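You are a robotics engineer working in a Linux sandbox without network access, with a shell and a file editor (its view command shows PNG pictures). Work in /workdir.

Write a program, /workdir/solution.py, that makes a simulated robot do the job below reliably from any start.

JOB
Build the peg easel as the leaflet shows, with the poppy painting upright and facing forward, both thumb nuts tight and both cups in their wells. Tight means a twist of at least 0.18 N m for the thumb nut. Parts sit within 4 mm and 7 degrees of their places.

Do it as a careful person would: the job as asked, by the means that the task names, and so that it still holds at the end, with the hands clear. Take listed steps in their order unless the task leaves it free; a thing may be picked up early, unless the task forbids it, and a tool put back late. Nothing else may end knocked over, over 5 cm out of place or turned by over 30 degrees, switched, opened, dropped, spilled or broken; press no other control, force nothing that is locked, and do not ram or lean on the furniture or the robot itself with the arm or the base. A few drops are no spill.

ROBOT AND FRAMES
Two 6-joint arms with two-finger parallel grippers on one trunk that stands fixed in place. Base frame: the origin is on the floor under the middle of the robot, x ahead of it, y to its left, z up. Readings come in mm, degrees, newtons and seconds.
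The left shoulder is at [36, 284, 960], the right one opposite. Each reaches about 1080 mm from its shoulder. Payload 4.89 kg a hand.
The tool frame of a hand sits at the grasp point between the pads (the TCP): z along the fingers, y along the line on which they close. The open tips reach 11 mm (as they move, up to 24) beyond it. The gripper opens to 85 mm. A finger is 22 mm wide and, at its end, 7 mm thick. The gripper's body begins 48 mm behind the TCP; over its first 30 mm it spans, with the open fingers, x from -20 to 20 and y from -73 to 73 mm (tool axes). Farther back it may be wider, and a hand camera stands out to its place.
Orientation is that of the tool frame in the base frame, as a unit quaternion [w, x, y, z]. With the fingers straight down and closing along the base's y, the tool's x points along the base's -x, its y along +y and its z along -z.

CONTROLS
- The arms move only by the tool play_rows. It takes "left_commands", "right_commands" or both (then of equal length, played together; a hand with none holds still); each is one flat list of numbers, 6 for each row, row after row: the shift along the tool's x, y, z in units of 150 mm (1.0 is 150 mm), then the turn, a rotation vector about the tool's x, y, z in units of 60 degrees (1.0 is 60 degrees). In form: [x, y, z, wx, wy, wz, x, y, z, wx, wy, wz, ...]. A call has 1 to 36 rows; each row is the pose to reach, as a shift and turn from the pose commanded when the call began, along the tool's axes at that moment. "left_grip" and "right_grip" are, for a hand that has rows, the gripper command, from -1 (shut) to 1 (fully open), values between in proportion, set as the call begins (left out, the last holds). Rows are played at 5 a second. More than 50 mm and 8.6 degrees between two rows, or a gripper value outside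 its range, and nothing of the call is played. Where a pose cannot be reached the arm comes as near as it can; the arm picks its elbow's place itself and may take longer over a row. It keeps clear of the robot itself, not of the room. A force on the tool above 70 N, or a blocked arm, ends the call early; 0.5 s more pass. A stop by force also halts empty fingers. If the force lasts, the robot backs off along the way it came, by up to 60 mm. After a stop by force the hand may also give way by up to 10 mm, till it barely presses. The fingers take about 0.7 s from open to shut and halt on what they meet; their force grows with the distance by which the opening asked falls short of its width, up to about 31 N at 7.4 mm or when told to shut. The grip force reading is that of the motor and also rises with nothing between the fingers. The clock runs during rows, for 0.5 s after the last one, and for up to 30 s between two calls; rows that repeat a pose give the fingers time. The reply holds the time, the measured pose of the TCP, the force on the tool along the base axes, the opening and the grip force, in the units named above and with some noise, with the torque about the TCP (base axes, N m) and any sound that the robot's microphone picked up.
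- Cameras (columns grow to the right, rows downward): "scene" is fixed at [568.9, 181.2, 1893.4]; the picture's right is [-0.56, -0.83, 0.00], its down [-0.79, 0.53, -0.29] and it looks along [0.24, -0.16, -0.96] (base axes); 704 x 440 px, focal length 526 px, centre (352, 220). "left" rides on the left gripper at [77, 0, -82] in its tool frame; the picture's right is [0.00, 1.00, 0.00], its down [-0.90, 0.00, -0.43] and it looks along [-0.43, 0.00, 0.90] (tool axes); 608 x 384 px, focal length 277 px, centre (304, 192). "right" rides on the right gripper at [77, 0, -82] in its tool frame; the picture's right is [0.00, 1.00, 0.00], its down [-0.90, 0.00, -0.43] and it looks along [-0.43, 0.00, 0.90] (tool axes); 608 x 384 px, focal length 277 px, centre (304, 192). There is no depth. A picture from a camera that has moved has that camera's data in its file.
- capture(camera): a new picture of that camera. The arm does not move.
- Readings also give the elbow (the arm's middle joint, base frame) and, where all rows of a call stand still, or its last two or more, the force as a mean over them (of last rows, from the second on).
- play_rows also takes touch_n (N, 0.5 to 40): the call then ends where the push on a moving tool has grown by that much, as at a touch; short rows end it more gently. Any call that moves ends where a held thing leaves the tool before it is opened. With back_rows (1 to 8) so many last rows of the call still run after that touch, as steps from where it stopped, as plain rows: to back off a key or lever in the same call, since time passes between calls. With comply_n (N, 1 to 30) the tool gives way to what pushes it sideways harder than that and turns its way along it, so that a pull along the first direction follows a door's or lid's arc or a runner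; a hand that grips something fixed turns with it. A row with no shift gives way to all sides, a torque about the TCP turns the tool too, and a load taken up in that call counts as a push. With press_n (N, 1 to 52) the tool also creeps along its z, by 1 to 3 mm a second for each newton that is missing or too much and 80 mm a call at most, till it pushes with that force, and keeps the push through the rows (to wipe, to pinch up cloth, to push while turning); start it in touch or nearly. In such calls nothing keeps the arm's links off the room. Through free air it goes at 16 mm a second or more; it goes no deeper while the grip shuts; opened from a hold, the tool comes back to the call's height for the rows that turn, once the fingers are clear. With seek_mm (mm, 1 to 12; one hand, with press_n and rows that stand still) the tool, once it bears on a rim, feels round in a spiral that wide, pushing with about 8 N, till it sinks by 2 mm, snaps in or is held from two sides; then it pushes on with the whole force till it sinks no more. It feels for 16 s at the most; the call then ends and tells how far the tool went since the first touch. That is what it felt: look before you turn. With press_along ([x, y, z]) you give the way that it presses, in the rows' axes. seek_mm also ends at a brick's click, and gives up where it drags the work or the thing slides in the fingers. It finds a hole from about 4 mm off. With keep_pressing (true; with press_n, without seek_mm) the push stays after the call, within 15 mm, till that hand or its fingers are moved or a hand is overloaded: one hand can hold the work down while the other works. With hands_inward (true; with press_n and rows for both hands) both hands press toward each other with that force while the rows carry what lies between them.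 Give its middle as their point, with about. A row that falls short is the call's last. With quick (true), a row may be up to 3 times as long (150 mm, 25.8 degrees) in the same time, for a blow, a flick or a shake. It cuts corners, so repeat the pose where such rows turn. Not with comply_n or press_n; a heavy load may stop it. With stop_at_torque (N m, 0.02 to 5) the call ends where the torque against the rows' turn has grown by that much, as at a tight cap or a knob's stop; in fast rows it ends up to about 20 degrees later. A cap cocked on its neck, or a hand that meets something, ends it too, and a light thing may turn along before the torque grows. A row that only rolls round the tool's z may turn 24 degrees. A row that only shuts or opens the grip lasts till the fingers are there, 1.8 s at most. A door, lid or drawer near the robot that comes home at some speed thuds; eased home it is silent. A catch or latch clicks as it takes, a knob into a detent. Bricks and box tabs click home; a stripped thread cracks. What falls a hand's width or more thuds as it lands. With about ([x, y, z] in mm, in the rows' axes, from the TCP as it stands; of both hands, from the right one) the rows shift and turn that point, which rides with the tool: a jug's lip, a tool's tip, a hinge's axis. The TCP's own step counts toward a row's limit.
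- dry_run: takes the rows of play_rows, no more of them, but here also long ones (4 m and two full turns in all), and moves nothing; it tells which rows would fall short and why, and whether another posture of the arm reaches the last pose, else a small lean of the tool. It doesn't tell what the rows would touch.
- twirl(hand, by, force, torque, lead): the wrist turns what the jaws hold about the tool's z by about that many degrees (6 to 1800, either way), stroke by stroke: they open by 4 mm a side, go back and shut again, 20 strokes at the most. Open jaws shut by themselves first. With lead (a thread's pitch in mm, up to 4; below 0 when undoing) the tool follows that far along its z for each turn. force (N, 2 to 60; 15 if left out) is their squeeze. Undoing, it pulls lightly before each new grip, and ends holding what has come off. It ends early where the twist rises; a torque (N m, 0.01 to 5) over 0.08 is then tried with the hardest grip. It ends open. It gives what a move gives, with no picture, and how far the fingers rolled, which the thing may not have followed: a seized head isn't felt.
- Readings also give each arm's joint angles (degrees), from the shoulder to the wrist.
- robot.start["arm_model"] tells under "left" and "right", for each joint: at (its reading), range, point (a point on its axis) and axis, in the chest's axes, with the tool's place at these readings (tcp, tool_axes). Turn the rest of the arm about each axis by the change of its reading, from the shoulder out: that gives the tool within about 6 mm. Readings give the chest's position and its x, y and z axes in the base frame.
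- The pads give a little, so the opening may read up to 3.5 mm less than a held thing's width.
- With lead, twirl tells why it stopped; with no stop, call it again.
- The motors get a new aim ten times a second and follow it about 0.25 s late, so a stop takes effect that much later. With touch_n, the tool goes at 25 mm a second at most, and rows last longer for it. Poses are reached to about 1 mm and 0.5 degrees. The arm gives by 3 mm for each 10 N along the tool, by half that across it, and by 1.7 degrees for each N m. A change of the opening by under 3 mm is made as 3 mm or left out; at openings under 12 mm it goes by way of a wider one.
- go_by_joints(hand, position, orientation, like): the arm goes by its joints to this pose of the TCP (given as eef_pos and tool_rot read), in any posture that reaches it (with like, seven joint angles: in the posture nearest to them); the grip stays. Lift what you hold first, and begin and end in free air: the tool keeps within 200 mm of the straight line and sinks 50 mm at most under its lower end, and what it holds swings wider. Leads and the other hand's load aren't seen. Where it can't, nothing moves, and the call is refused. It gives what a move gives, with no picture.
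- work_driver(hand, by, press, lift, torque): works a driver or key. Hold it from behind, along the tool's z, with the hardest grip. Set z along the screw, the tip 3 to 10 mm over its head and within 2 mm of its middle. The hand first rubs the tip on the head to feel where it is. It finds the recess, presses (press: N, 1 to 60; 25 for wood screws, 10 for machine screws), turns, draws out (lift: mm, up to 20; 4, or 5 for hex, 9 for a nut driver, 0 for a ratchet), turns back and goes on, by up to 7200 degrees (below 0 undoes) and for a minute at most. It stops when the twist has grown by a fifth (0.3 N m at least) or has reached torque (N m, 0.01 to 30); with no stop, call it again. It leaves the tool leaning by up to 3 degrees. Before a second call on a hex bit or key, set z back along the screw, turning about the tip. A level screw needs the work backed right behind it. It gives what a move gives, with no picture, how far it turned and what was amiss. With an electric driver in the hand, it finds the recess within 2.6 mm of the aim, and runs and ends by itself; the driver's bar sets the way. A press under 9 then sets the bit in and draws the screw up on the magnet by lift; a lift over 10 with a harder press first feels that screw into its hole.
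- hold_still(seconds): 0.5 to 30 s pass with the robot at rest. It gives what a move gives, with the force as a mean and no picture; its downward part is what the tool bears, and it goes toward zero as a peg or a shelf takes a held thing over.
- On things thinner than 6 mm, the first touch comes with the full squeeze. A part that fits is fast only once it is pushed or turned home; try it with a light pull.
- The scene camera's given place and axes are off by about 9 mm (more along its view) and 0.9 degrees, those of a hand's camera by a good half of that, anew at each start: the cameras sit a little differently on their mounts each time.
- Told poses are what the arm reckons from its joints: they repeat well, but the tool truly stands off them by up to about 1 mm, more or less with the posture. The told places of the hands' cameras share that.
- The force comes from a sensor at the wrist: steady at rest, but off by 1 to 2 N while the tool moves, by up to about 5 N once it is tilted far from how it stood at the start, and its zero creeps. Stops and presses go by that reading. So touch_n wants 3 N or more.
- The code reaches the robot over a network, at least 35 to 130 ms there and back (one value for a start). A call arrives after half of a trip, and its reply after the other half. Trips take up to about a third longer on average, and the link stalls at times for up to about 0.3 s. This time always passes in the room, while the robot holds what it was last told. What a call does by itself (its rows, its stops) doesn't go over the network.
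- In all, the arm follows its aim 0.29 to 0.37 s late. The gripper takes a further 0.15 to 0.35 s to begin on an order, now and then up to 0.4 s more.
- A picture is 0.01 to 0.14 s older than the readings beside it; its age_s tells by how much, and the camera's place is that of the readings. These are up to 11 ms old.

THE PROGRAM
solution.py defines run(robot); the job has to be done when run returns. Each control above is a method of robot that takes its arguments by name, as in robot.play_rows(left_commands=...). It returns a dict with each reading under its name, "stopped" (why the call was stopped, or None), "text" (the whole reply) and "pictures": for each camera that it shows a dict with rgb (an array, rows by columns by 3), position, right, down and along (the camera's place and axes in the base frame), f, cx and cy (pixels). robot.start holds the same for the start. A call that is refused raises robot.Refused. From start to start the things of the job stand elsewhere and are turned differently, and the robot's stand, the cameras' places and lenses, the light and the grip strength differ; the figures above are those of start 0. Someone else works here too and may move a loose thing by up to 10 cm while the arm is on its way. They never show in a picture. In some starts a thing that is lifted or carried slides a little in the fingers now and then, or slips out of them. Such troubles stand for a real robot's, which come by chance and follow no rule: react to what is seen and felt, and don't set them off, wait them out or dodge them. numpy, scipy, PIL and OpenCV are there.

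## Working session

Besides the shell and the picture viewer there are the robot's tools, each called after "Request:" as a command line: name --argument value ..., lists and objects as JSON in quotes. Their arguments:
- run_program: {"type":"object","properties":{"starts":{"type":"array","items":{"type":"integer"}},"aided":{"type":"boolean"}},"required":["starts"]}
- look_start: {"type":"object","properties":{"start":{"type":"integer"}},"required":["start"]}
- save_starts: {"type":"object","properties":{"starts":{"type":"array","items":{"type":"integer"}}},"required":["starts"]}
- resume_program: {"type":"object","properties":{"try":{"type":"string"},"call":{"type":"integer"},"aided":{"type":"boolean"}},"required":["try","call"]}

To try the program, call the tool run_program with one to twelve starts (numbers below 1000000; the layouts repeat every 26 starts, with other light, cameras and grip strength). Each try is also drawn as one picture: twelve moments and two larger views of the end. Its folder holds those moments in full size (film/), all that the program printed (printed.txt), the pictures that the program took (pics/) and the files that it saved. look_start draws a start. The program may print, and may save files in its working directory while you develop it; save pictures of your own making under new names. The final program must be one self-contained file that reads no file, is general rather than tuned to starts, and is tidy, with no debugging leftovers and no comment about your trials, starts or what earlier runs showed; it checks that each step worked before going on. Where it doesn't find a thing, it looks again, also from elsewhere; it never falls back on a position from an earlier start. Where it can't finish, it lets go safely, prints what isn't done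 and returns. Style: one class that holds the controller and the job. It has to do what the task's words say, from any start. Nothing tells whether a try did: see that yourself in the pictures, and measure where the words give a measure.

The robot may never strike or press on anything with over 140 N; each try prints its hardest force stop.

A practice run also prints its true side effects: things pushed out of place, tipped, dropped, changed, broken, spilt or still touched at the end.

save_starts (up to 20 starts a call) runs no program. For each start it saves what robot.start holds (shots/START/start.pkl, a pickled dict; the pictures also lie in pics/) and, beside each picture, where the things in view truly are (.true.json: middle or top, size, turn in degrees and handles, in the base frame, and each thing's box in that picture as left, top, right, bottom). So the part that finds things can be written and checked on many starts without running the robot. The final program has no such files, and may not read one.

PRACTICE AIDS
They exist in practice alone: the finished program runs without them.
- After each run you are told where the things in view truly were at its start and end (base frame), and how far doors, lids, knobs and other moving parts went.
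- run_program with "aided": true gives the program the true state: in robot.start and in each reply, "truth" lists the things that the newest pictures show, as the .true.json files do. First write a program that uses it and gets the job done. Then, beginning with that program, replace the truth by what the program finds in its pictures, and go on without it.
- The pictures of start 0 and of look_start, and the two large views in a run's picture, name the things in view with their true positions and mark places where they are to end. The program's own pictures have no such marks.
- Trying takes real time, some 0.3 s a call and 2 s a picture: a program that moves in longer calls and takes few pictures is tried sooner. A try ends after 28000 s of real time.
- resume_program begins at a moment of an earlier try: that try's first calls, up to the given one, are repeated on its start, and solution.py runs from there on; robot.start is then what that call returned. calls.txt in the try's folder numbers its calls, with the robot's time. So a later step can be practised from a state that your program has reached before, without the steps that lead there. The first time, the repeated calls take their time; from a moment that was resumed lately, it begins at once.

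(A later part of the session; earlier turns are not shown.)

```bash
cd /workdir; cat src/10_head.py
```

```text
"""Builds the peg easel of the leaflet with two arms, their hand cameras and their force sensors.

Lengths are in mm, angles in degrees, poses are 4 x 4 matrices. The base is first set with its front
to the robot, for the uprights and the pegs, and then turned round, so that its top leans into reach.
Parts are found by fitting the edges of their models to the pictures.
"""
from functools import lru_cache
from itertools import islice, product
from types import SimpleNamespace as Record

import cv2
import numpy as np
from scipy.sparse.csgraph import dijkstra
from scipy.spatial.transform import Rotation

EYE = np.eye(4)
UP = np.array([0.0, 0.0, 1.0])
SIDES = {"left": 1, "right": -1}
OTHER = {"left": "right", "right": "left"}


# ---------------------------------------------------------------- poses

def shift(x=0.0, y=0.0, z=0.0):
    pose = np.eye(4)
    pose[:3, 3] = x, y, z
    return pose


def spin(vector):
    pose = np.eye(4)
    pose[:3, :3] = Rotation.from_rotvec(np.radians(vector)).as_matrix()
    return pose


def turn(axis, degrees):
    return spin(np.eye(3)["xyz".index(axis)] * degrees)


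def twist(vector):
    return shift(*vector[:3]) @ spin(vector[3:])


def untwist(pose):
    return np.r_[pose[:3, 3], np.degrees(Rotation.from_matrix(pose[:3, :3]).as_rotvec())]


def inverse(pose):
    return np.linalg.inv(pose)


def carry(pose, points):
    return np.asarray(points, float) @ pose[:3, :3].T + pose[:3, 3]


def length(vectors):
    return np.linalg.norm(vectors, axis=-1)


def unit(vectors):
    vectors = np.asarray(vectors, float)
    return vectors / np.maximum(length(vectors), 1e-9)[..., None]


def frame(origin, z, y):
    """The pose at origin with this z axis, and its y axis as near to y as can be."""
    pose = np.eye(4)
    z = unit(z)
    x = unit(np.cross(y, z))
    pose[:3] = np.c_[x, np.cross(z, x), z, origin]
    return pose


def angle(a, b):
    return np.degrees(np.arccos(np.clip(unit(a) @ unit(b), -1, 1)))


def apart(a, b):
    """Distance and angle between two poses."""
    step = untwist(inverse(a) @ b)
    return length(step[:3]), length(step[3:])


DOWN = turn("y", 180)


# ---------------------------------------------------------------- solids

def box(low, high, place=EYE):
    low, high = np.array(low, float), np.array(high, float)
    return place @ shift(*(low + high) / 2), (high - low) / 2


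def rod(bottom, top, radius, place=EYE):
    return place @ shift(z=(bottom + top) / 2), np.array([radius, radius, (top - bottom) / 2])


def dots(points):
    """Points as balls: rows of centre and radius."""
    return np.c_[points, np.zeros(len(points))]


def ring(radius, count):
    """Points, tangents and outward normals of a circle about z."""
    a = (np.arange(count) + 0.5) * 2 * np.pi / count
    out = np.c_[np.cos(a), np.sin(a), 0 * a]
    return out * radius, np.cross(UP, out), out


def round_hole(place, diameter):
    points, tangents, out = ring(diameter / 2, 12 if diameter < 20 else 28)
    return carry(place, points), tangents @ place[:3, :3].T, -out @ place[:3, :3].T, place[:3, 2]


def square_hole(place, width, depth):
    points, tangents = [], []
    for quarter, (half, off) in enumerate([(width / 2, depth / 2), (depth / 2, width / 2)] * 2):
        side = place @ turn("z", 90 * quarter)
        points.append(carry(side, [[t * half, -off, 0] for t in (-0.7, -0.25, 0.25, 0.7)]))
        tangents.append(np.tile(side[:3, 0], (4, 1)))
    points, tangents = np.vstack(points), np.vstack(tangents)
    return points, tangents, np.cross(place[:3, 2], tangents), place[:3, 2]


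def box_edges(place, half):
    """Rows of point, tangent, both face normals and both face widths along the edges of a box."""
    rows = []
    for k in range(3):
        i, j = (k + 1) % 3, (k + 2) % 3
        count = int(np.clip(half[k] / 2, 3, 44))
        for a, b in ((-1, -1), (-1, 1), (1, -1), (1, 1)):
            for t in (np.arange(count) + 0.5) / count * 2 - 1:
                point = np.zeros(3)
                point[[k, i, j]] = t * (half[k] - 1), a * half[i], b * half[j]
                rows.append(np.r_[carry(place, point), place[:3, k], a * place[:3, i], b * place[:3, j],
                                  2 * half[j], 2 * half[i]])
    return np.array(rows)


def rod_edges(place, half, eye):
    """The same rows for the rims of a rod and for its sides as seen from eye."""
    radius, height = half[0], half[2]
    points, tangents, out = ring(radius, 24 if radius > 5 else 8)
    sizes = np.tile([2 * height, 2 * radius], (len(out), 1))
    rows = [np.c_[points + s * height * UP, tangents, out, 0 * out + s * UP, sizes] for s in (-1, 1)]
    eye = carry(inverse(place), eye)
    if length(eye[:2]) > radius * 1.05:
        for s in (-1, 1):
            a = np.arctan2(eye[1], eye[0]) + s * np.arccos(radius / length(eye[:2]))
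            side = np.array([np.cos(a), np.sin(a), 0])
            to_eye = unit(eye * [1, 1, 0] - radius * side)
            rows += [np.r_[radius * side + z * UP, UP, side + to_eye, side - to_eye, 99, 99][None]
                     for z in np.linspace(1.5 - height, height - 1.5, int(0.8 * height)) if height > 2.5]
    rows = np.vstack(rows)
    rows[:, :12] = (rows[:, :12].reshape(-1, 4, 3) @ place[:3, :3].T).reshape(-1, 12)
    rows[:, :3] += place[:3, 3]
    return rows


def hidden(points, eye, place, half, is_rod=False):
    """Which points the solid hides from eye."""
    back = inverse(place)
    start = carry(back, points)
    way = carry(back, eye) - start
    way[np.abs(way) < 1e-9] = 1e-9
    half = half - 0.25
    a, b = (-half - start) / way, (half - start) / way
    enter, leave = np.minimum(a, b).max(1), np.maximum(a, b).min(1)
    if is_rod:
        square = (way[:, :2] ** 2).sum(1)
        middle = -(start[:, :2] * way[:, :2]).sum(1) / square
        span = np.sqrt(np.maximum(middle ** 2 - ((start[:, :2] ** 2).sum(1) - half[0] ** 2) / square, 0))
        enter, leave = np.maximum(enter, middle - span), np.minimum(leave, middle + span)
    return np.maximum(enter, 0) < np.minimum(leave, 1)


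def distances(points, place, half, is_rod=False):
    """Distances from a solid's surface, negative inside."""
    local = np.abs((points - place[:3, 3]) @ place[:3, :3])
    over = np.stack([length(local[..., :2]) - half[0], local[..., 2] - half[2]], -1) if is_rod else local - half
    return length(np.maximum(over, 0)) + np.minimum(over.max(-1), 0)


def resting(attitude, cloud, middle):
    """The pose in this attitude that has middle over the origin and the lowest point of cloud at height 0."""
    return shift(*-carry(attitude, middle)[:2], -carry(attitude, cloud)[:, 2].min()) @ attitude


def shape(name, boxes=(), rods=(), holes=(), rests=(EYE,), lays=(), twins=(EYE,), colour="wood", enough=0.68):
    """A model: its solids, the edges that a picture shows, how it may be found lying (best first), how else
    it can be laid and its equivalent poses."""
    edges, cloud = [np.zeros((0, 14))], []
    for k, (place, half) in enumerate(boxes):
        rows = box_edges(place, half)
        for other in list(boxes[:k]) + list(boxes[k + 1:]):
            rows = rows[distances(rows[:, :3], *other) > 0.3]
        edges.append(rows)
        cloud += [rows[::3, :3], carry(place, half * (np.indices((2, 2, 2)).reshape(3, -1).T * 2 - 1))]
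    for place, half in rods:
        cloud += [carry(place, ring(half[0], 12)[0] + z * half[2] * UP) for z in (-1, 0, 1)]
    cloud = np.vstack(cloud)
    middle = (cloud.min(0) + cloud.max(0)) / 2
    rests, lays = ([resting(attitude, cloud, middle) for attitude in group] for group in (rests, [rests[0], *lays]))
    return Record(name=name, boxes=boxes, rods=rods, holes=holes, edges=np.vstack(edges), cloud=cloud, middle=middle,
                  radius=length(cloud - middle).max(), rests=rests, lays=lays, twins=twins, colour=colour,
                  round=not boxes, solids=[(*s, False) for s in boxes] + [(*s, True) for s in rods], grasps=[],
                  enough=enough)


def outline(model, eye, focal):
    """Points, tangents, outward directions and kinds (0 crease, 1 silhouette, 2 hole) of the visible edges."""
    rows = np.vstack([model.edges] + [rod_edges(place, half, eye) for place, half in model.rods])
    if model.colour == "metal":
        rows = rows[rows[:, 2] < 0.75 * model.cloud[:, 2].max()]
    sight = eye - rows[:, :3]
    facing = np.c_[(sight * rows[:, 6:9]).sum(1), (sight * rows[:, 9:12]).sum(1)]
    pixels = focal * facing * rows[:, 12:] / (sight ** 2).sum(1)[:, None]
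    seen = (facing > 0).any(1) & ~((facing > 0).all(1) & (pixels.min(1) < 2.5))
    rows, facing = rows[seen], facing[seen]
    parts = [(rows[:, :3], rows[:, 3:6], rows[:, 6:9] + rows[:, 9:12], 1 - (facing > 0).all(1))]
    for points, tangents, out, normal in model.holes:
        if unit(eye - points[0]) @ normal > 0.3:
            parts.append((points, tangents, out, np.full(len(points), 2)))
    points, tangents, out, kinds = (np.concatenate(p) for p in zip(*parts))
    seen = ~np.any([hidden(points, eye, *solid) for solid in model.solids], axis=0)
    if model is CUP and eye[2] > 40:
        floor, along, outward = ring(15.45, 28)
        inside = length((floor + (eye - floor) * 29 / (eye[2] - 1))[:, :2]) < 14.5
        seen = np.r_[seen & ((kinds == 2) | (inside.sum() < 9)), inside]
        parts.append((floor + UP, along, outward, np.zeros(len(floor), int)))
        points, tangents, out, kinds = (np.concatenate(p) for p in zip(*parts))
    return points[seen], tangents[seen], out[seen], kinds[seen]


# ---------------------------------------------------------------- the hand

LENS = frame([76.6, 0, -81.6], [-0.4302, 0, 0.9027], [-0.9027, 0, -0.4302])
SIGHT = frame([0, 0, 12], [0, 0, 12] - LENS[:3, 3], [0, 1, 0])
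COMPLIANCE = np.array([0.15, 0.15, 0.3])


def tip(gap):
    """How far the fingertips reach beyond the TCP at this opening."""
    return np.sqrt(57.15 ** 2 - (gap / 2 - 6) ** 2) - 33.15


@lru_cache(maxsize=None)
def hand_balls(gap):
    """Rows of centre and radius of balls that fill the hand, in the tool frame."""
    y, z = gap / 2, tip(gap)
    knuckle = -68 - 20 * (gap / 85) ** 2
    finger = [(x, y + 3.5, z - d, 3.5) for x in (-7.5, 0, 7.5) for d in (3.5, 11, 19, 27, 34)]
    finger += [(x, y + t, z, 0) for x in (-11, 11) for t in (0, 7)]
    finger += [(x, y + 7.5, z - d, 6) for x in (-5, 5) for d in (13, 23, 33)]
    finger += [(x, y + 10, z - 48, 11) for x in (-9, 9)] + [(x, y / 2 + 11, z / 2 - 65, 11) for x in (-9, 9)]
    finger += [(0, y + 23, z - 52, 13), (0, y / 2 + 40, (z - 52 + knuckle) / 2, 14), (0, 56, knuckle, 14),
               (0, 13, -68, 21), (0, 22, -88, 22), (84, 7, -98, 19)]
    finger = np.array(finger, float)
    body = [(0, 0, -d, 42) for d in (122, 148, 175, 205)] + [(0, 0, -242, 50), (0, 0, -265, 48),
                                                             (-44, 0, -102, 25), (55, 0, -115, 10)]
    return np.vstack([finger, finger * [1, -1, 1, 1], body])


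def span(gap):
    """Points in the space between the fingers, in the tool frame."""
    return np.array([(0, y * gap, tip(gap) - d) for y in (-0.3, -0.1, 0.1, 0.3) for d in (6, 22, 38)])


# Shares of the shoulder, the elbow and the wrist's three corners in a ball's centre, and its radius.
ARM_BALLS = np.array([(1 - t, t, -1, 1, 0, 70) for t in (0.3, 0.5, 0.7, 0.85, 1)]
                     + [(0, 1 - t, t, 0, 0, 62 - 16 * t) for t in np.linspace(0, 1, 10)]
                     + [(0, 0, 1 - t, t, 0, 50) for t in (-0.2, 0.3, 0.65, 1)]
                     + [(0, 0, 0, 1 - t, t, 48) for t in (-0.25, 0.5)])


def finger_mask(gap, lens, picture):
    """Where a hand's picture shows its own fingers."""
    y, z = gap / 2, tip(gap)
    pieces = [[(11.5, y - 0.3, z + 0.5), (11.5, y + 8, z + 0.5), (11.5, y - 0.3, z - 38), (11.5, y + 8, z - 38)],
              [(11, y + 2, z - 6), (11, y + 14, z - 6), (11, y + 2, z - 45), (11, y + 16, z - 45)],
              [(20, y + 1, z - 38), (20, y + 18, z - 38), (20, 2, -70), (20, 22, -70)],
              [(15, y + 8, z - 38), (15, y + 33, z - 43), (15, 70, -72), (15, y + 8, z - 60)]]
    mask = np.zeros(picture.rgb.shape[:2], np.uint8)
    for piece in pieces:
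        corners = np.vstack([piece, np.array(piece) * [-1, 1, 1]])
        for side in (1, -1):
            pixels = project(picture, lens, corners * [1, side, 1])[0]
            cv2.fillConvexPoly(mask, cv2.convexHull(np.int32(np.round(pixels))), 1)
    return mask


def pinch(point, tilt, width, place=EYE, cost=0.0):
    """Both grasps whose fingertips end at point, closing along y and leaning by tilt from -z, in the axes of place."""
    tool = place @ shift(*point) @ turn("y", 180 + tilt) @ shift(z=-tip(width))
    return [Record(pose=tool @ turn("z", roll), width=width, cost=cost) for roll in (0, 180)]


def pinches(place, width, depth, spots, tilts):
    """Grasps on a bar along place's x whose top is at place; spots and tilts map values to their costs."""
    grasps = []
    for spot, spot_cost in spots.items():
        for tilt, tilt_cost in tilts.items():
            sin = np.sin(np.radians(tilt))
            point = [spot - min(depth, 20) / 2 * sin, 0, 11 * abs(sin) - depth]
            grasps += pinch(point, tilt, width, place, spot_cost + tilt_cost)
    return grasps


def leaning(*tilts, each=0.03):
    return {sign * tilt: each * tilt for tilt in tilts for sign in (1, -1)}


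# ---------------------------------------------------------------- the kit

LEAN = 12.0
MAST = shift(0, 14.6, 55) @ turn("x", -LEAN)
SOCKET_DEPTH = 36.0
PEG_HEAD = 17.4
BOARD_THICKNESS = 6.0
THREAD_LENGTH, THREAD_PITCH = 7.0, 1.0
NUT_TORQUE = 0.27
NUT_OPENING, LEDGE_OPENING = 34, 68
STROKE = 167.0
STEEP, LEVEL = (45, 60, 72), (65, 80, 90)
ALL_ROUND = [turn("z", a) for a in range(0, 360, 15)]
ON_END = [turn("y", 90), turn("y", -90)]

BASE = shape(
    "base",
    [box((-110, -19, -44.5), (110, 19, 0), MAST), box((-110, -102.5, 16), (110, -54.5, 30))]
    + [box((x - 10.6, -102, 0), (x + 10.6, 102, 16)) for x in (-89.8, 89.8)],
    holes=[square_hole(MAST @ shift(x), 20.7, 16.6) for x in (-60, 60)]
    + [round_hole(shift(x, -78.5, 30), 34.6) for x in (-45, 45)])
UPRIGHT = shape(
    "upright", [box((-10, -8, 0), (10, 8, 240))], [rod(240, 270, 2.5)],
    [round_hole(turn("x", 90 * s) @ shift(0, 56 * s, 8), 7) for s in (1, -1)],
    rests=[turn("x", -90), turn("y", 90)], lays=[turn("y", 90)], twins=[EYE, turn("z", 180)])
LEDGE = shape(
    "ledge", [box((-110, -27, 0), (110, 27, 20)), box((-110, -27, 20), (110, -17.5, 29))],
    holes=[square_hole(shift(x, 11, z) @ turn("x", a), 20.7, 16.6) for x in (-60, 60) for z, a in ((20, 0), (0, 180))],
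    rests=[EYE, turn("x", 169), turn("x", 90), turn("x", -90)], lays=ON_END)
HOLDER = shape(
    "holder", [box((-80, -27, 9), (80, 27, 23)), box((-80, -27, 0), (80, -19.5, 9)), box((-80, 20, 0), (80, 27, 9))],
    holes=[square_hole(shift(x, 11, z) @ turn("x", a), 20.7, 16.6) for x in (-60, 60) for z, a in ((23, 0), (9, 180))],
    rests=[turn("x", a) for a in (0, 180, 90, -90)], lays=ON_END)
RAIL = shape(
    "rail", [box((-80, -12, 0), (80, 12, 16))],
    holes=[round_hole(shift(x, 0, z) @ turn("x", a), 8.6) for x in (-60, 60) for z, a in ((16, 0), (0, 180))],
    rests=[EYE, turn("x", 90)], lays=ON_END, twins=[EYE, turn("z", 180)])
PAINTING = shape("painting", [box((-90, -8, 0), (90, 8, 130))], colour="canvas", enough=0.35)
PEG = shape("peg", rods=[rod(0, PEG_HEAD, 7.7), rod(-23.5, 0, 2.7), rod(-26, -23.5, 1.7)],
            rests=[turn("y", 90), EYE, turn("y", 180)], twins=ALL_ROUND, colour="red", enough=0.5)
NUT = shape("nut", rods=[rod(4, 14, 12.7), rod(0, 4, 8)],
            holes=[round_hole(shift(z=14), 6), round_hole(turn("x", 180), 6)],
            rests=[EYE, turn("y", 40), turn("y", 90), turn("y", 180)], lays=[turn("y", 90)], twins=ALL_ROUND,
            colour="brass", enough=0.48)
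CUP = shape("cup", rods=[rod(0, 30, 16.6)], holes=[round_hole(shift(z=30), 34.1)],
            rests=[EYE, turn("y", 20), turn("y", 90)], lays=[turn("y", 90)], twins=ALL_ROUND, colour="metal",
            enough=0.55)
BLOCK = shape("peg block", [box((-40.5, -13, 0), (40.5, 13, 30))],
              holes=[round_hole(shift(x, 0, 30), 7) for x in (-27, 27)], enough=0.6)
RACK = shape("rack", [box((-60, y - 6, 0), (60, y + 6, 20)) for y in (-15, 15)])
BOARD = shape("parts board", [box((-150, -130, 0), (150, 130, BOARD_THICKNESS)),
                              box((140, -130, BOARD_THICKNESS), (150, 130, 18))], colour="board", enough=0.58)
STOCK = [(BASE, 1), (BOARD, 2), (LEDGE, 1), (HOLDER, 1), (PAINTING, 1), (UPRIGHT, 2), (RAIL, 1), (BLOCK, 1),
         (CUP, 2), (NUT, 2), (PEG, 2)]

BASE.grasps = (pinches(MAST, 38, 30, {0: 0}, leaning(0, 15, 30))
               + pinches(shift(0, -78.5, 30), 48, 20, {0: 1}, leaning(0, 15, 30, 45)))
UPRIGHT.grasps = pinches(frame([0, -8, 0], [0, -1, 0], [-1, 0, 0]), 20, 13.5,
                         {65: 0, 80: 0.3, 100: 0.8, 120: 1.5}, leaning(0, 8, 18, 30, each=0.02))
UPRIGHT.grasps += pinches(frame([10, 0, 0], [1, 0, 0], [0, -1, 0]), 16, 16, {80: 2, 110: 2.5}, leaning(0, 20, 40, each=0.02))
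for end in (1, -1):
    LEDGE.grasps += pinches(shift(z=20), 54, 17.5, {95 * end: 0}, {end * t: 0.01 * t for t in (20, 30, 40)})
LEDGE.grasps += pinches(shift(z=20), 54, 17.5, {0: 0}, leaning(0, 20))
HOLDER.grasps = pinches(shift(z=23), 54, 20, {0: 0, -15: 0.5, 15: 0.5}, leaning(0, 10, 20, 30))
RAIL.grasps = pinches(shift(z=16), 24, 13.5, {0: 0, -20: 0.5, 20: 0.5}, leaning(0, 15, 30))
for bar, (y, z, roll, width, depth) in (
        [(LEDGE, s) for s in ((0, 20, 0, 54, 17), (0, 0, 180, 54, 16), (-27, 14.5, 90, 29, 20), (27, 10, -90, 20, 20))]
        + [(HOLDER, s) for s in ((0, 23, 0, 54, 20), (0, 0, 180, 54, 20), (-27, 11.5, 90, 23, 20), (27, 11.5, -90, 23, 20))]
        + [(RAIL, s) for s in ((0, 16, 0, 24, 13.5), (-12, 8, 90, 16, 20))]):
    for end in (1, -1):
        bar.grasps += pinches(shift(0, y, z) @ turn("x", roll), width, depth, {end * (bar.cloud[:, 0].max() - 25): 4},
                              {end * 45: 0})
PAINTING.grasps = pinches(shift(z=130), 16, 17, {0: 0, -15: 0.5, 15: 0.5}, leaning(0, 10, 20, 30))
for tilt in (0, 20, 40, 55, 65, 80):
    PEG.grasps += pinch([min(11 * np.cos(np.radians(tilt)) - 6, 0.5) * (tilt > 45) - 2 * (25 < tilt < 45), 0, 3.5],
                        tilt, 16, cost=0.015 * tilt)
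for off, tilt in product((0, -5, 5), (0, 20, -20)):
    PEG.grasps += pinch([off, -4, -6 + 11 * abs(np.sin(np.radians(tilt)))], tilt, 44, turn("x", 90), cost=2)
for (spot, width), tilt in product(((9, 16), (3, 16), (-3, 16), (-13, 5.4)), (70, 90, 110)):
    PEG.grasps += pinch([11 * abs(np.cos(np.radians(tilt))) - 5.5, 0, spot], tilt, width, cost=3 - spot / 15)
PEG.grasps += pinch([-3, 0, 8], 130, 16, cost=3)
NUT.grasps = pinch([0, 0, 3], 0, 26) + pinch([-8, 0, 9], 90, 26, cost=2) + pinch([0, 0, 11.5], 180, 26, cost=2)
for tilt, point in ((25, [-3, 0, 7.2]), (45, [-3, 0, 10.3]), (55, [-3, 0, 11.5]), (135, [-3, 0, 4])):
    NUT.grasps += pinch(point, tilt, 26, cost=1)
NUT_GRASP = pinch([0, 0, 5], 0, 26)[0].pose
for tilt in (0, 10, 20, 35, 50):
    sin = np.sin(np.radians(tilt))
    CUP.grasps += pinch([-8 * sin, 0, 14 + 8 * sin], tilt, 34, cost=0.03 * tilt)


# ---------------------------------------------------------------- pictures

def project(picture, lens, points):
    """Pixels and depths of points, seen from the pose lens."""
    local = (np.asarray(points, float) - lens[:3, 3]) @ lens[:3, :3]
    return picture.centre + picture.f * local[..., :2] / np.maximum(local[..., 2:], 1), local[..., 2]


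def sample(image, pixels):
    pixels = np.float32(pixels)
    return cv2.remap(image, pixels[..., 0], pixels[..., 1], cv2.INTER_CUBIC, borderMode=cv2.BORDER_REPLICATE)
```

```bash
cd /workdir; cat src/20_arm.py src/30_see.py
```

```text
class Setback(Exception):
    """A step did not work out."""


class EaselBuilder:
    def __init__(self, robot):
        self.robot = robot
        self.reading = dict(robot.start)
        self.random = np.random.default_rng(0)
        self.links = {side: self.measure_links(side) for side in SIDES}
        self.aim = {side: self.tool(side) for side in SIDES}
        self.mount = {side: np.eye(4) for side in SIDES}
        self.held = {side: None for side in SIDES}
        self.things, self.lost = [], []
        self.base = self.site = self.yaw = None
        self.doubt = 0
        self.tasks = self.leaflet()
        self.table = Record(height=740.0, near=None, far=None)

    # ------------------------------------------------------------ kinematics

    def measure_links(self, side):
        model = self.robot.start["arm_model"][side]
        point, across = np.array(model["point"], float), np.array(model["axis"][1], float)
        flat = point - np.outer(point @ across, across)
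        down = np.array(model["tool_axes"][2], float)
        wrist = point[5] + unit(model["axis"][5]) * (unit(model["axis"][5]) @ (point[6] - point[5]))
        return Record(root=point[0] + self.robot.start["chest position"], upper=length(flat[3] - flat[1]),
                      fore=length(flat[4] - flat[3]), offset=(wrist - point[0]) @ across,
                      wrist=length(wrist - point[5]), hand=(model["tcp"] - wrist) @ down,
                      limits=np.delete(np.array(model["range"], float), 2, axis=0))

    def solve_joints(self, side, poses):
        """Joint angles for tool poses, and how many mm of reach are to spare (negative: out of reach)."""
        arm, sign = self.links[side], SIDES[side]
        poses = np.asarray(poses)
        x, z = poses[..., :3, 0], poses[..., :3, 2]
        wrist = poses[..., :3, 3] - arm.hand * z - arm.root
        heading = np.arctan2(wrist[..., 1], wrist[..., 0])
        heading = heading - np.arcsin(np.clip(arm.offset / length(wrist[..., :2]), -1, 1))
        ahead = np.stack([np.cos(heading), np.sin(heading), 0 * heading], -1)
        across = np.cross(UP, ahead)
        link = unit(np.cross(z, across))
        end = wrist - arm.wrist * link
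        out, up = (end * ahead).sum(-1), end[..., 2]
        span = np.hypot(out, up)
        elbow = np.arccos(np.clip((span ** 2 - arm.upper ** 2 - arm.fore ** 2) / (2 * arm.upper * arm.fore), -1, 1))
        shoulder = np.arctan2(out, up) - np.arctan2(arm.fore * np.sin(elbow), arm.upper + arm.fore * np.cos(elbow))
        pitch = shoulder + elbow + np.pi / 2 - np.arctan2((link * ahead).sum(-1), link[..., 2])
        swing = np.arccos(np.clip(-sign * (z * across).sum(-1), -1, 1))
        roll = -sign * np.arctan2((np.cross(x, link) * z).sum(-1), -(link * x).sum(-1))
        joints = np.degrees(np.stack([-sign * heading, shoulder, elbow, pitch, swing, roll], -1))
        joints[..., 3] = (joints[..., 3] + 75) % 360 - 75
        allowed = ((joints > arm.limits[:, 0] + 2.5) & (joints < arm.limits[:, 1] - 2.5)).all(-1)
        allowed &= (joints[..., 2] < 145) & (joints[..., 3] > 25) & (joints[..., 4] > 24) & (joints[..., 4] < 140)
        return joints, np.where(allowed, arm.upper + arm.fore - span - 3, -99.0)

    def skeleton(self, side, joints):
        """The tool's poses at these joint angles, and the ends of the arm's links."""
        arm, sign = self.links[side], SIDES[side]
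        heading, shoulder, elbow, pitch, swing, roll = np.radians(joints).T[..., None]
        ahead = np.cos(heading) * [1, 0, 0] - sign * np.sin(heading) * [0, 1, 0]
        across = np.cos(heading) * [0, 1, 0] + sign * np.sin(heading) * [1, 0, 0]
        upper, fore, link, normal = (np.sin(a) * ahead + np.cos(a) * UP for a in (
            shoulder, shoulder + elbow, shoulder + elbow - pitch + np.pi / 2, shoulder + elbow - pitch + np.pi))
        bend = arm.root + arm.upper * upper
        end = bend + arm.fore * fore
        knuckle = end + arm.offset * across
        z = np.sin(swing) * normal - sign * np.cos(swing) * across
        out = np.cos(swing) * normal + sign * np.sin(swing) * across
        x, y = -np.cos(roll) * link - np.sin(roll) * out, sign * (np.cos(roll) * out - np.sin(roll) * link)
        poses = np.tile(EYE, z.shape[:-1] + (1, 1))
        poses[..., :3, :] = np.stack([x, y, z, knuckle + arm.wrist * link + arm.hand * z], -1)
        return poses, np.stack([arm.root + 0 * bend, bend, end, knuckle, knuckle + arm.wrist * link], -2)

    def arm_balls(self, side, pose):
        """Balls that fill the arm behind the hand."""
        ends = self.skeleton(side, self.solve_joints(side, pose)[0])[1]
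        return np.c_[ARM_BALLS[:, :5] @ ends, ARM_BALLS[:, 5]]

    # ------------------------------------------------------------ readings and calls

    def tool(self, side):
        pose = shift(*self.reading[side + "_eef_pos"])
        pose[:3, :3] = Rotation.from_quat(np.roll(self.reading[side + "_tool_rot"], -1)).as_matrix()
        return pose

    def gap(self, side):
        return float(np.clip(self.reading[side + "_finger_gap"], 0, 85))

    def force(self, side):
        return np.array(self.reading[side + "_force"], float)

    def call(self, control, **arguments):
        try:
            reply = getattr(self.robot, control)(**arguments)
        except self.robot.Refused as refusal:
            raise Setback(f"{control} was refused: {refusal}") from None
        self.reading.update(reply)
        for side, thing in self.held.items():
            if thing:
                thing.pose = self.tool(side) @ thing.grip
        return reply

    def play(self, side, poses, gap=None, **options):
        """Plays tool poses as rows, in as many calls as it takes; tells why it stopped, if it did."""
        poses = list(poses)
        if gap is not None:
            options[side + "_grip"] = float(np.clip(gap / 42.5 - 1, -1, 1))
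        while poses:
            rows = np.array([untwist(inverse(self.aim[side]) @ pose) for pose in poses[:36]])
            too_far = np.flatnonzero(length(rows[:, 3:]) > 100)
            rows = rows[:too_far[0]] if len(too_far) else rows
            commands = (rows / [150, 150, 150, 60, 60, 60]).ravel().tolist()
            reply = self.call("play_rows", **{side + "_commands": commands}, **options)
            self.aim[side], poses = poses[len(rows) - 1], poses[len(rows):]
            short = "out of reach" in reply["text"] and max(apart(self.tool(side), self.aim[side])) > 2
            if reply["stopped"] or short or "press_n" in options or "comply_n" in options:
                self.aim[side] = self.tool(side)
            if reply["stopped"]:
                return reply["stopped"]
            if short:
                raise Setback(f"the {side} hand fell short of its goal")
        return None

    def line(self, side, goal, step=25.0, **options):
        """Moves the tool straight to goal, by step mm a row."""
        self.make_way(side, [goal])
        start = self.aim[side]
        way = untwist(inverse(start) @ goal)
        count = int(np.ceil(max(length(way[:3]) / step, length(way[3:]) / min(step / 3, 6), 0.5)))
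        return self.play(side, [start @ twist(way * (k + 1) / count) for k in range(count)], **options)

    def ease(self, side, free):
        """Takes the push off a tool that has given way under it; free is the force that it read without a push."""
        tool = self.tool(side)
        push = (self.force(side) - free) @ tool[:3, :3]
        self.aim[side] = tool
        if length(push) > 4:
            self.aim[side] = tool @ shift(*-push * COMPLIANCE)
            self.play(side, [tool] * 2)
            self.aim[side] = self.tool(side)

    def set_gap(self, side, gap):
        if gap == 0 or abs(gap - self.gap(side)) > 3:
            self.play(side, [self.aim[side]] * 2, gap)

    # ------------------------------------------------------------ clearance and free moves

    def body(self, side, pose, gap, load=None):
        """Balls that fill an arm with its tool at pose, and points of its load (a model and its grip)."""
        hand = hand_balls(round(gap))
        balls = [np.c_[carry(pose, hand[:, :3]), hand[:, 3]], self.arm_balls(side, pose)]
        if load:
            balls.append(dots(carry(pose @ load[1], load[0])))
        return np.vstack(balls)

    def load(self, side):
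        thing = self.held[side]
        return thing and (carry(inverse(thing.pose), self.cloud(thing)), thing.grip)

    def family(self, thing):
        """A thing with all that is mounted on it."""
        return [thing] + [t for t in self.things if t.seat is not None and thing.model is BASE]

    def cloud(self, thing):
        return np.vstack([carry(self.where(t), t.model.cloud) for t in self.family(thing)])

    def where(self, thing):
        return thing.pose if thing.seat is None else self.base.pose @ thing.seat

    def room(self, balls, without=(), ground=1):
        """The least distance of balls from the things, the leaflet and (times ground) the table and its boards."""
        centres, radii = balls[:, :3], balls[:, 3]
        height = centres[:, 2] - self.table.height
        before = np.maximum(self.table.near - centres[:, 0], 0) if self.table.near else 0
        least = ground * (np.where(before > 0, np.hypot(np.maximum(height, 0), before), height) - radii).min()
        if self.table.far:
            behind = (self.table.far + 0.55 * height - centres[:, 0]) * 0.87 - radii
            least = min(least, np.maximum(behind, height - 290 - radii).min())
        return self.room_among(balls, without, least, ground)

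    def room_among(self, balls, without, least=50.0, ground=1):
        """The least distance of balls from the things, if it is under least."""
        centres, radii = balls[:, :3], balls[:, 3]
        for thing in self.things:
            if any(thing is t for t in without):
                continue
            pose = self.where(thing)
            near = length(centres - carry(pose, thing.model.middle)) - radii - thing.model.radius < least
            if near.any():
                for place, half, is_rod in thing.model.solids:
                    gap = (distances(centres[near], pose @ place, half, is_rod) - radii[near]).min()
                    least = min(least, gap * (ground if thing.model is BOARD else 1))
        return least

    def other_arm(self, side, pose=None):
        """Balls for the other arm and its load, where it is or with its tool at pose."""
        other = OTHER[side]
        balls = self.body(other, self.aim[other] if pose is None else pose, self.gap(other), self.load(other))
        return balls[(balls[:, 3] > 10) | (np.arange(len(balls)) % 4 == 0)]

    def between(self, balls, other):
        """The least distance between the balls of two arms, less the berth that the robot gives to its big links."""
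        some = balls[(balls[:, 3] > 10) | (np.arange(len(balls)) % 4 == 0)]
        mine, its = (radii + np.clip(2 * (radii - 42), 0, 30) for radii in (some[:, 3], other[:, 3]))
        return (length(some[:, None, :3] - other[:, :3]) - mine[:, None] - its).min()

    def free_room(self, side, pose, other, gap=None):
        """The clearance from everything else of an arm and what it holds, or the space between its empty fingers."""
        gap = self.gap(side) if gap is None else gap
        balls = self.body(side, pose, gap, self.load(side) or (span(gap), EYE))
        return min(self.between(balls, other) - 15, self.room(balls, self.family(self.held[side]) if self.held[side] else ()))

    def arm_room(self, side, poses):
        """How far an arm stays from the other one with its tool at these poses."""
        other = self.other_arm(side)
        return min(self.between(self.body(side, pose, self.gap(side), self.load(side)), other) for pose in poses)

    def make_way(self, side, poses):
        """Sends the other arm aside if this one would come too near to it at one of these poses."""
        if self.arm_room(side, poses) < 10 and not self.park(OTHER[side]) and self.arm_room(side, poses) < 0:
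            raise Setback("the arms block each other")

    def joint_leg(self, side, a, b, step):
        """Tool poses from joints a to joints b, easing in and out."""
        rough = self.skeleton(side, np.linspace(a, b, 9))[0]
        shifts = length(np.diff(rough[:, :3, 3], axis=0))
        turns = np.degrees(np.arccos(np.clip(((rough[1:, :3, :3] * rough[:-1, :3, :3]).sum((1, 2)) - 1) / 2, -1, 1)))
        count = int(np.ceil(8 * max(shifts.max() / step, turns.max() / min(step / 5, 7), 1 / 8)))
        speeds = np.r_[0.35, 0.7, np.ones(count - 1), 0.7, 0.35]
        return self.skeleton(side, a + np.outer(np.cumsum(speeds) / speeds.sum(), b - a))[0]

    def corners(self, side, start, goal):
        """Poses by way of which the tool might get round what stands between start and goal."""
        a, b = self.solve_joints(side, [start, goal])[0]
        poses = [shift(z=h) @ pose @ shift(x, 0, -z) for pose in (start, goal)
                 for x, z, h in ((0, 45, 0), (0, 100, 0), (0, 90, 80), (50, 70, 0))]
        middles = list(self.skeleton(side, np.linspace(a, b, 5)[1:-1])[0])
        rests = [self.rest_pose(side) @ turn("z", roll) for roll in (0, 90, -90)]
        for pose in [start, goal] + middles + rests:
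            inward = unit((self.links[side].root - pose[:3, 3]) * [1, 1, 0])
            moves = (50, 0), (120, 0), (200, 0), (280, 0), (110, 70), (200, 70), (290, 70), (260, 160), (40, 150)
            poses += [shift(*h * UP + d * inward) @ pose for h, d in moves]
        return poses

    def route(self, side, goal, margin=6):
        """Joint angles of the corners of a clear way to goal, or None. A load stays low and over the table if it can."""
        start, other, thing = self.aim[side], self.other_arm(side), self.held[side]
        ends = [self.free_room(side, pose, other) for pose in (start, goal)]
        if self.solve_joints(side, goal)[1] < 0 or ends[1] < 0:
            return None

        def is_clear(pose):
            gone = length(pose[:3, 3] - [start[:3, 3], goal[:3, 3]])
            wanted = min(margin, *(0.8 * np.minimum(ends, 15) - 1 + margin / 130 * gone + 0.2 * np.minimum(ends, 0)))
            return self.free_room(side, pose, other) >= wanted

        def is_open(a, b):
            poses = self.joint_leg(side, a, b, 22)
            return all(is_clear(poses[k]) for k in sorted(range(len(poses)), key=lambda k: -((k + 1) & -(k + 1))))

        joints = self.solve_joints(side, [start, goal])[0]
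        if is_open(*joints):
            return joints
        poses = self.corners(side, start, goal)
        poses = [start, goal] + [p for p, spare in zip(poses, self.solve_joints(side, poses)[1]) if spare > 0 and is_clear(p)]
        joints = self.solve_joints(side, poses)[0]
        costs = length((joints[:, None] - joints) * [1, 1, 0.6, 0.4, 0.4, 0.3]) + 4
        if thing:
            x, _, z = np.array([carry(pose @ thing.grip, thing.model.middle) for pose in poses]).T
            costs += np.clip(self.table.near + 50 - x, 0, 60) + 0.03 * (z - self.table.height)
        tried = set()
        while len(tried) < 300:
            before = dijkstra(costs, indices=0, return_predecessors=True)[1]
            if before[1] < 0:
                return None
            way = [1]
            while way[0]:
                way.insert(0, before[way[0]])
            for leg in [leg for leg in zip(way, way[1:]) if leg not in tried]:
                tried.add(leg)
                if not is_open(*joints[list(leg)]):
                    costs[leg] = np.inf
                    break
            else:
                return joints[way]
        return None

    def travel(self, side, goal, gap=None):
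        """Takes the tool to goal by a clear way, sending the other arm aside if need be."""
        if gap is not None and gap < self.gap(side):
            self.set_gap(side, gap)
            if self.gap(side) > gap + 5:
                self.draw_back(side, 85)
                raise Setback("something stands between the fingers")
        for margin, aside in ((20, False), (20, not self.held[OTHER[side]]), (6, False), (6, True)):
            if aside:
                self.park_other(side)
            way = self.route(side, goal, margin)
            if way is not None:
                break
        else:
            raise Setback(f"no clear way for the {side} hand")
        self.follow(side, way)
        if gap is not None:
            self.set_gap(side, gap)

    def follow(self, side, way):
        """Moves an arm through the corners of a route."""
        for a, b in zip(way, way[1:]):
            stopped = self.play(side, self.joint_leg(side, a, b, 28 if self.held[side] else 42))
            if stopped:
                raise Setback(f"the {side} arm was stopped: {stopped}")
            miss = apart(self.tool(side), self.aim[side])[0]
            if miss > 2:
                meant, self.aim[side] = self.aim[side], self.tool(side)
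                if miss > 15 or self.line(side, meant, step=8):
                    raise Setback(f"the {side} hand fell short of its goal")

    def rest_pose(self, side):
        return shift(500, 470 * SIDES[side], self.table.height + 300) @ DOWN

    def park(self, side):
        """Takes an arm aside; tells whether it is there."""
        goal = self.rest_pose(side)
        if apart(self.aim[side], goal)[0] < 12:
            return True
        for margin in (20, 6):
            way = self.route(side, goal, margin)
            if way is not None:
                self.follow(side, way)
                return True
        return False

    def park_other(self, side):
        """Takes the other arm aside, and this one first if it is in the way."""
        if not self.park(OTHER[side]) and not (self.park(side) and self.park(OTHER[side])):
            raise Setback("the arms block each other")
    # ------------------------------------------------------------ pictures and edge fitting

    def capture(self, side):
        """A picture of a hand's camera; the hand's aim is set to where the camera's place says it is."""
        shot = self.call("capture", camera=side)["pictures"][side]
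        told, other = frame(shot["position"], shot["along"], shot["down"]), OTHER[side]
        self.aim[side] = told @ inverse(LENS)
        return Record(side=side, rgb=np.asarray(shot["rgb"]), f=shot["f"], gap=self.gap(side), layers={},
                      centre=np.array([shot["cx"], shot["cy"]]) - 0.5, told=told, error=EYE, tools=dict(self.aim),
                      other=self.body(other, self.aim[other], self.gap(other)))

    def lens(self, picture):
        return picture.told @ self.mount[picture.side] @ picture.error

    def layer(self, picture, name):
        """A picture prepared for one purpose: edges of some colour, or the mask of the fingers."""
        if name not in picture.layers:
            if name == "fingers":
                mask = finger_mask(picture.gap, LENS @ self.mount[picture.side], picture)
                image = cv2.dilate(mask, np.ones((7, 7), np.uint8))
            else:
                image = cv2.GaussianBlur(np.float32(picture.rgb), (0, 0), 0.7)
                r, g, b = cv2.split(image + 4)
                if name == "red":
                    image = np.clip(13 * (r - 2 * g + b) / (r + g + b) - 0.75, 0, 1)
                elif name == "brass":
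                    glare = (g > 0.955 * r) & (r > 0.93 * g) & (g > 190) & (b < 0.9 * g)
                    image = np.maximum(np.clip(10 * (g - b) / (g + b) - 2.2, 0, 1) * (r > 0.9 * g), glare)
                elif name in ("wood", "board"):
                    image = r + g - 1.6 * b
                elif name == "metal":
                    image = np.maximum(b - cv2.GaussianBlur(b, (0, 0), 1.6), 0)
                elif name == "canvas":
                    image = b
            picture.layers[name] = image
        return picture.layers[name]

    def pose_in(self, picture, thing):
        for side, held in self.held.items():
            if held is thing:
                return picture.tools[side] @ thing.grip
        return self.where(thing)

    def unblocked(self, eye, points, balls, poses):
        """Which points can be seen from eye past an arm's balls and past things, given as pairs of model and pose."""
        rays = points - eye
        balls = balls[(balls[:, 3] > 3) & (length(balls[:, :3] - eye) - balls[:, 3] < length(rays).max(initial=0))]
        along = np.clip(rays @ (balls[:, :3] - eye).T / (rays ** 2).sum(1)[:, None], 0, 1)
        free = (length(eye + along[..., None] * rays[:, None] - balls[:, :3]) > balls[:, 3] + 1).all(1)
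        for model, pose in poses:
            middle = carry(pose, model.middle) - eye
            along = np.clip(rays @ middle / (rays ** 2).sum(1), 0, 1)
            if model is not BOARD and (length(along[:, None] * rays - middle) < model.radius).any():
                for place, half, is_rod in model.solids:
                    free &= ~hidden(points, eye, pose @ place, half, is_rod)
        return free

    def in_sight(self, picture, points, without=None, border=4):
        """Which points the picture shows, hidden neither by an arm nor by a thing other than without."""
        lens = self.lens(picture)
        pixels, depth = project(picture, lens, points)
        size = np.array(picture.rgb.shape[1::-1])
        seen = (depth > 25) & (depth < 650) & ((pixels > border) & (pixels < size - 1 - border)).all(-1)
        u, v = np.int32(np.clip(pixels, 0, size - 1) + 0.5).T
        seen &= self.layer(picture, "fingers")[v, u] == 0
        if seen.any():
            poses = [(t.model, self.pose_in(picture, t)) for t in self.things if t is not without]
            seen[seen] = self.unblocked(lens[:3, 3], points[seen], picture.other, poses)
        return seen

    def match(self, picture, thing, reach, slack=0):
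        """The edges of the picture within reach pixels of a thing's outline, shifted as a whole by up to slack."""
        pose, lens, model = self.pose_in(picture, thing), self.lens(picture), thing.model
        points, tangents, out, kinds = outline(model, carry(inverse(pose), lens[:3, 3]), picture.f)
        world = carry(pose, points)
        is_floor = (kinds == 0) & (model is CUP)
        seen = self.in_sight(picture, world + 20 * is_floor[:, None] * unit(lens[:3, 3] - world), thing)
        if seen.sum() < 5:
            return None
        points, world, kinds = points[seen], world[seen], kinds[seen]
        pixels = project(picture, lens, world)[0]
        along = unit(project(picture, lens, carry(pose, points + tangents[seen]))[0] - pixels)
        normals = along[:, ::-1] * [1, -1]
        outward = project(picture, lens, carry(pose, points + out[seen]))[0] - pixels
        normals *= np.where((outward * normals).sum(1) < 0, -1, 1)[:, None]
        steps = np.arange(-reach - slack - 2, reach + slack + 2.1, 0.5)
        spots = pixels[:, None] + steps[:, None] * normals[:, None]

        def slope(name):
            profile = sum(sample(self.layer(picture, name), spots + k * along[:, None]) for k in (-0.8, 0.8))
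            return (profile[:, :-2] - profile[:, 2:]) / 2

        colours = slope("colours")
        strength = length(colours)
        if model.colour == "wood":
            strength *= np.where((colours @ [1, 1, -1.6] < 0) & (kinds[:, None] > 0), 0.4, 1)
        elif model.colour in ("red", "brass"):
            tinted = np.clip(cv2.blur(slope(model.colour), (7, 1)) * 8, 0.3, 2)
            strength *= np.choose(kinds[:, None], [1, tinted, colours.sum(2) > 0])
        elif model.colour == "metal":
            strength = np.where(kinds[:, None] == 2, 2 * sample(self.layer(picture, "metal"), spots)[:, 1:-1], strength)
        steps, rows = steps[1:-1], np.arange(len(points))
        centres = np.zeros(len(points))
        if slack:
            shifts = np.indices((2 * slack + 1,) * 2).reshape(2, -1).T - slack
            shifts = shifts[length(shifts) <= slack]
            soft = cv2.blur(np.float32(strength / (strength + 20)), (5, 1))
            votes = soft[rows, np.int32(np.round((shifts @ normals.T - steps[0]) * 2))].mean(1)
            centres = normals @ shifts[np.argmax(votes * (1 - 0.1 * length(shifts) / slack))]
        inner = strength[:, 1:-1]
        peaks = (inner >= strength[:, :-2]) & (inner > strength[:, 2:])
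        best = 1 + np.argmax(peaks * inner * np.exp(-((steps[1:-1] - centres[:, None]) / reach) ** 2), axis=1)
        before, top, after = (strength[rows, best + k] for k in (-1, 0, 1))
        offsets = steps[best] + np.clip(0.25 * (after - before) / np.maximum(2 * top - before - after, 1e-3), -1, 1)
        found = peaks[rows, best - 1] & (top > 6) & (np.abs(offsets - centres) < reach + 0.5)
        return Record(picture=picture, thing=thing, points=points, normals=normals, offsets=offsets, kinds=kinds,
                      pixels=pixels + offsets[:, None] * normals, weights=found * np.minimum(top / 18, 1),
                      raised=world[:, 2] > self.table.height + BOARD_THICKNESS + 3)

    def unknown(self, owner, key, spread, pivot=EYE):
        """An unknown of a fit: the pose owner[key] may be off by about spread (mm, degrees) in the axes of pivot."""
        return Record(owner=owner, key=key, spread=np.array(spread, float), pivot=pivot, start=owner[key],
                      x=np.zeros(6), thing=None)

    def freedom(self, thing, spread, pivot=None):
        """The unknown for a thing's grip, seat or pose, as it is held, mounted or loose."""
        if any(thing is held for held in self.held.values()):
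            key, middle = "grip", shift(z=12)
        elif thing.seat is not None:
            key, middle = "seat", thing.seat
        else:
            key, middle = "pose", shift(*carry(thing.pose, thing.model.middle))
        unknown = self.unknown(vars(thing), key, spread, middle if pivot is None else pivot)
        unknown.thing = thing
        return unknown

    def residuals(self, match, unknowns):
        """Pixel errors of matched edges and their slopes over the unknowns."""
        picture, thing = match.picture, match.thing
        pose, lens = self.pose_in(picture, thing), self.lens(picture)
        world = carry(pose, match.points)
        pixels, depth = project(picture, lens, world)
        errors = ((pixels - match.pixels) * match.normals).sum(1)
        inward = -((pixels - picture.centre) * match.normals).sum(1)
        push = np.c_[match.normals * picture.f, inward] / depth[:, None] @ lens[:3, :3].T
        slopes = np.zeros((len(errors), 6 * len(unknowns)))
        for k, unknown in enumerate(unknowns):
            if unknown.owner is vars(picture) or unknown.key == picture.side:
                sign, pivot = -1, lens
            elif unknown.thing is thing:
                sign, pivot = 1, pose @ inverse(getattr(thing, unknown.key)) @ unknown.pivot @ shift(*unknown.x[:3])
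            elif unknown.thing is not None and unknown.thing.model is BASE and thing.seat is not None:
                sign, pivot = 1, unknown.pivot @ shift(*unknown.x[:3])
            else:
                continue
            lever = np.radians(np.cross(world - pivot[:3, 3], push))
            slopes[:, 6 * k:6 * k + 6] = sign * np.c_[push @ pivot[:3, :3], lever @ pivot[:3, :3]]
        return errors, slopes

    def fit(self, pictures, unknowns, reaches=(5, 3, 2, 1.5), slack=0, also=()):
        """Adjusts the unknowns till the outlines of their things (and of also) lie on the pictures' edges."""
        things = [u.thing for u in unknowns if u.thing] + list(also)
        prior = np.concatenate([0.5 / u.spread for u in unknowns]) ** 2
        for stage, reach in enumerate(reaches):
            matches = [self.match(p, t, reach, 0 if stage else slack) for p in pictures for t in things]
            matches = [m for m in matches if m]
            if not matches:
                break
            trust = np.concatenate([m.weights for m in matches])
            for scale in (2 + slack * (not stage), 0.6, 0.35, 0.35):
                errors, slopes = (np.concatenate(p) for p in zip(*(self.residuals(m, unknowns) for m in matches)))
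                weighted = slopes.T * trust / (1 + (errors / (scale * reach)) ** 2) ** 2
                x = np.concatenate([u.x for u in unknowns])
                x -= np.linalg.solve(weighted @ slopes + np.diag(prior), weighted @ errors + prior * x)
                for unknown, part in zip(unknowns, x.reshape(-1, 6)):
                    unknown.x = part
                    step = unknown.pivot @ twist(part) @ inverse(unknown.pivot)
                    unknown.owner[unknown.key] = step @ unknown.start if unknown.thing else unknown.start @ step
        for side, thing in self.held.items():
            if thing:
                thing.pose = self.aim[side] @ thing.grip

    def agreement(self, pictures, thing, tolerance=1.0):
        """The share of a thing's outline that lies on edges of the pictures, and how many points tell."""
        hits, total = 0.0, 0.0
        for match in filter(None, (self.match(picture, thing, 2.5) for picture in pictures)):
            worth = np.choose(match.kinds, [0.4, 0.1, 1.0] if thing.model is CUP else [0.5, 1.0, 2.5])
            worth = worth * np.where(match.raised | (thing.model is BOARD), 1, 0.3)
            hits += (worth * match.weights * np.exp(-(match.offsets / (1.3 * tolerance)) ** 4)).sum()
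            total += worth.sum()
        return hits / (total + 3), total
```

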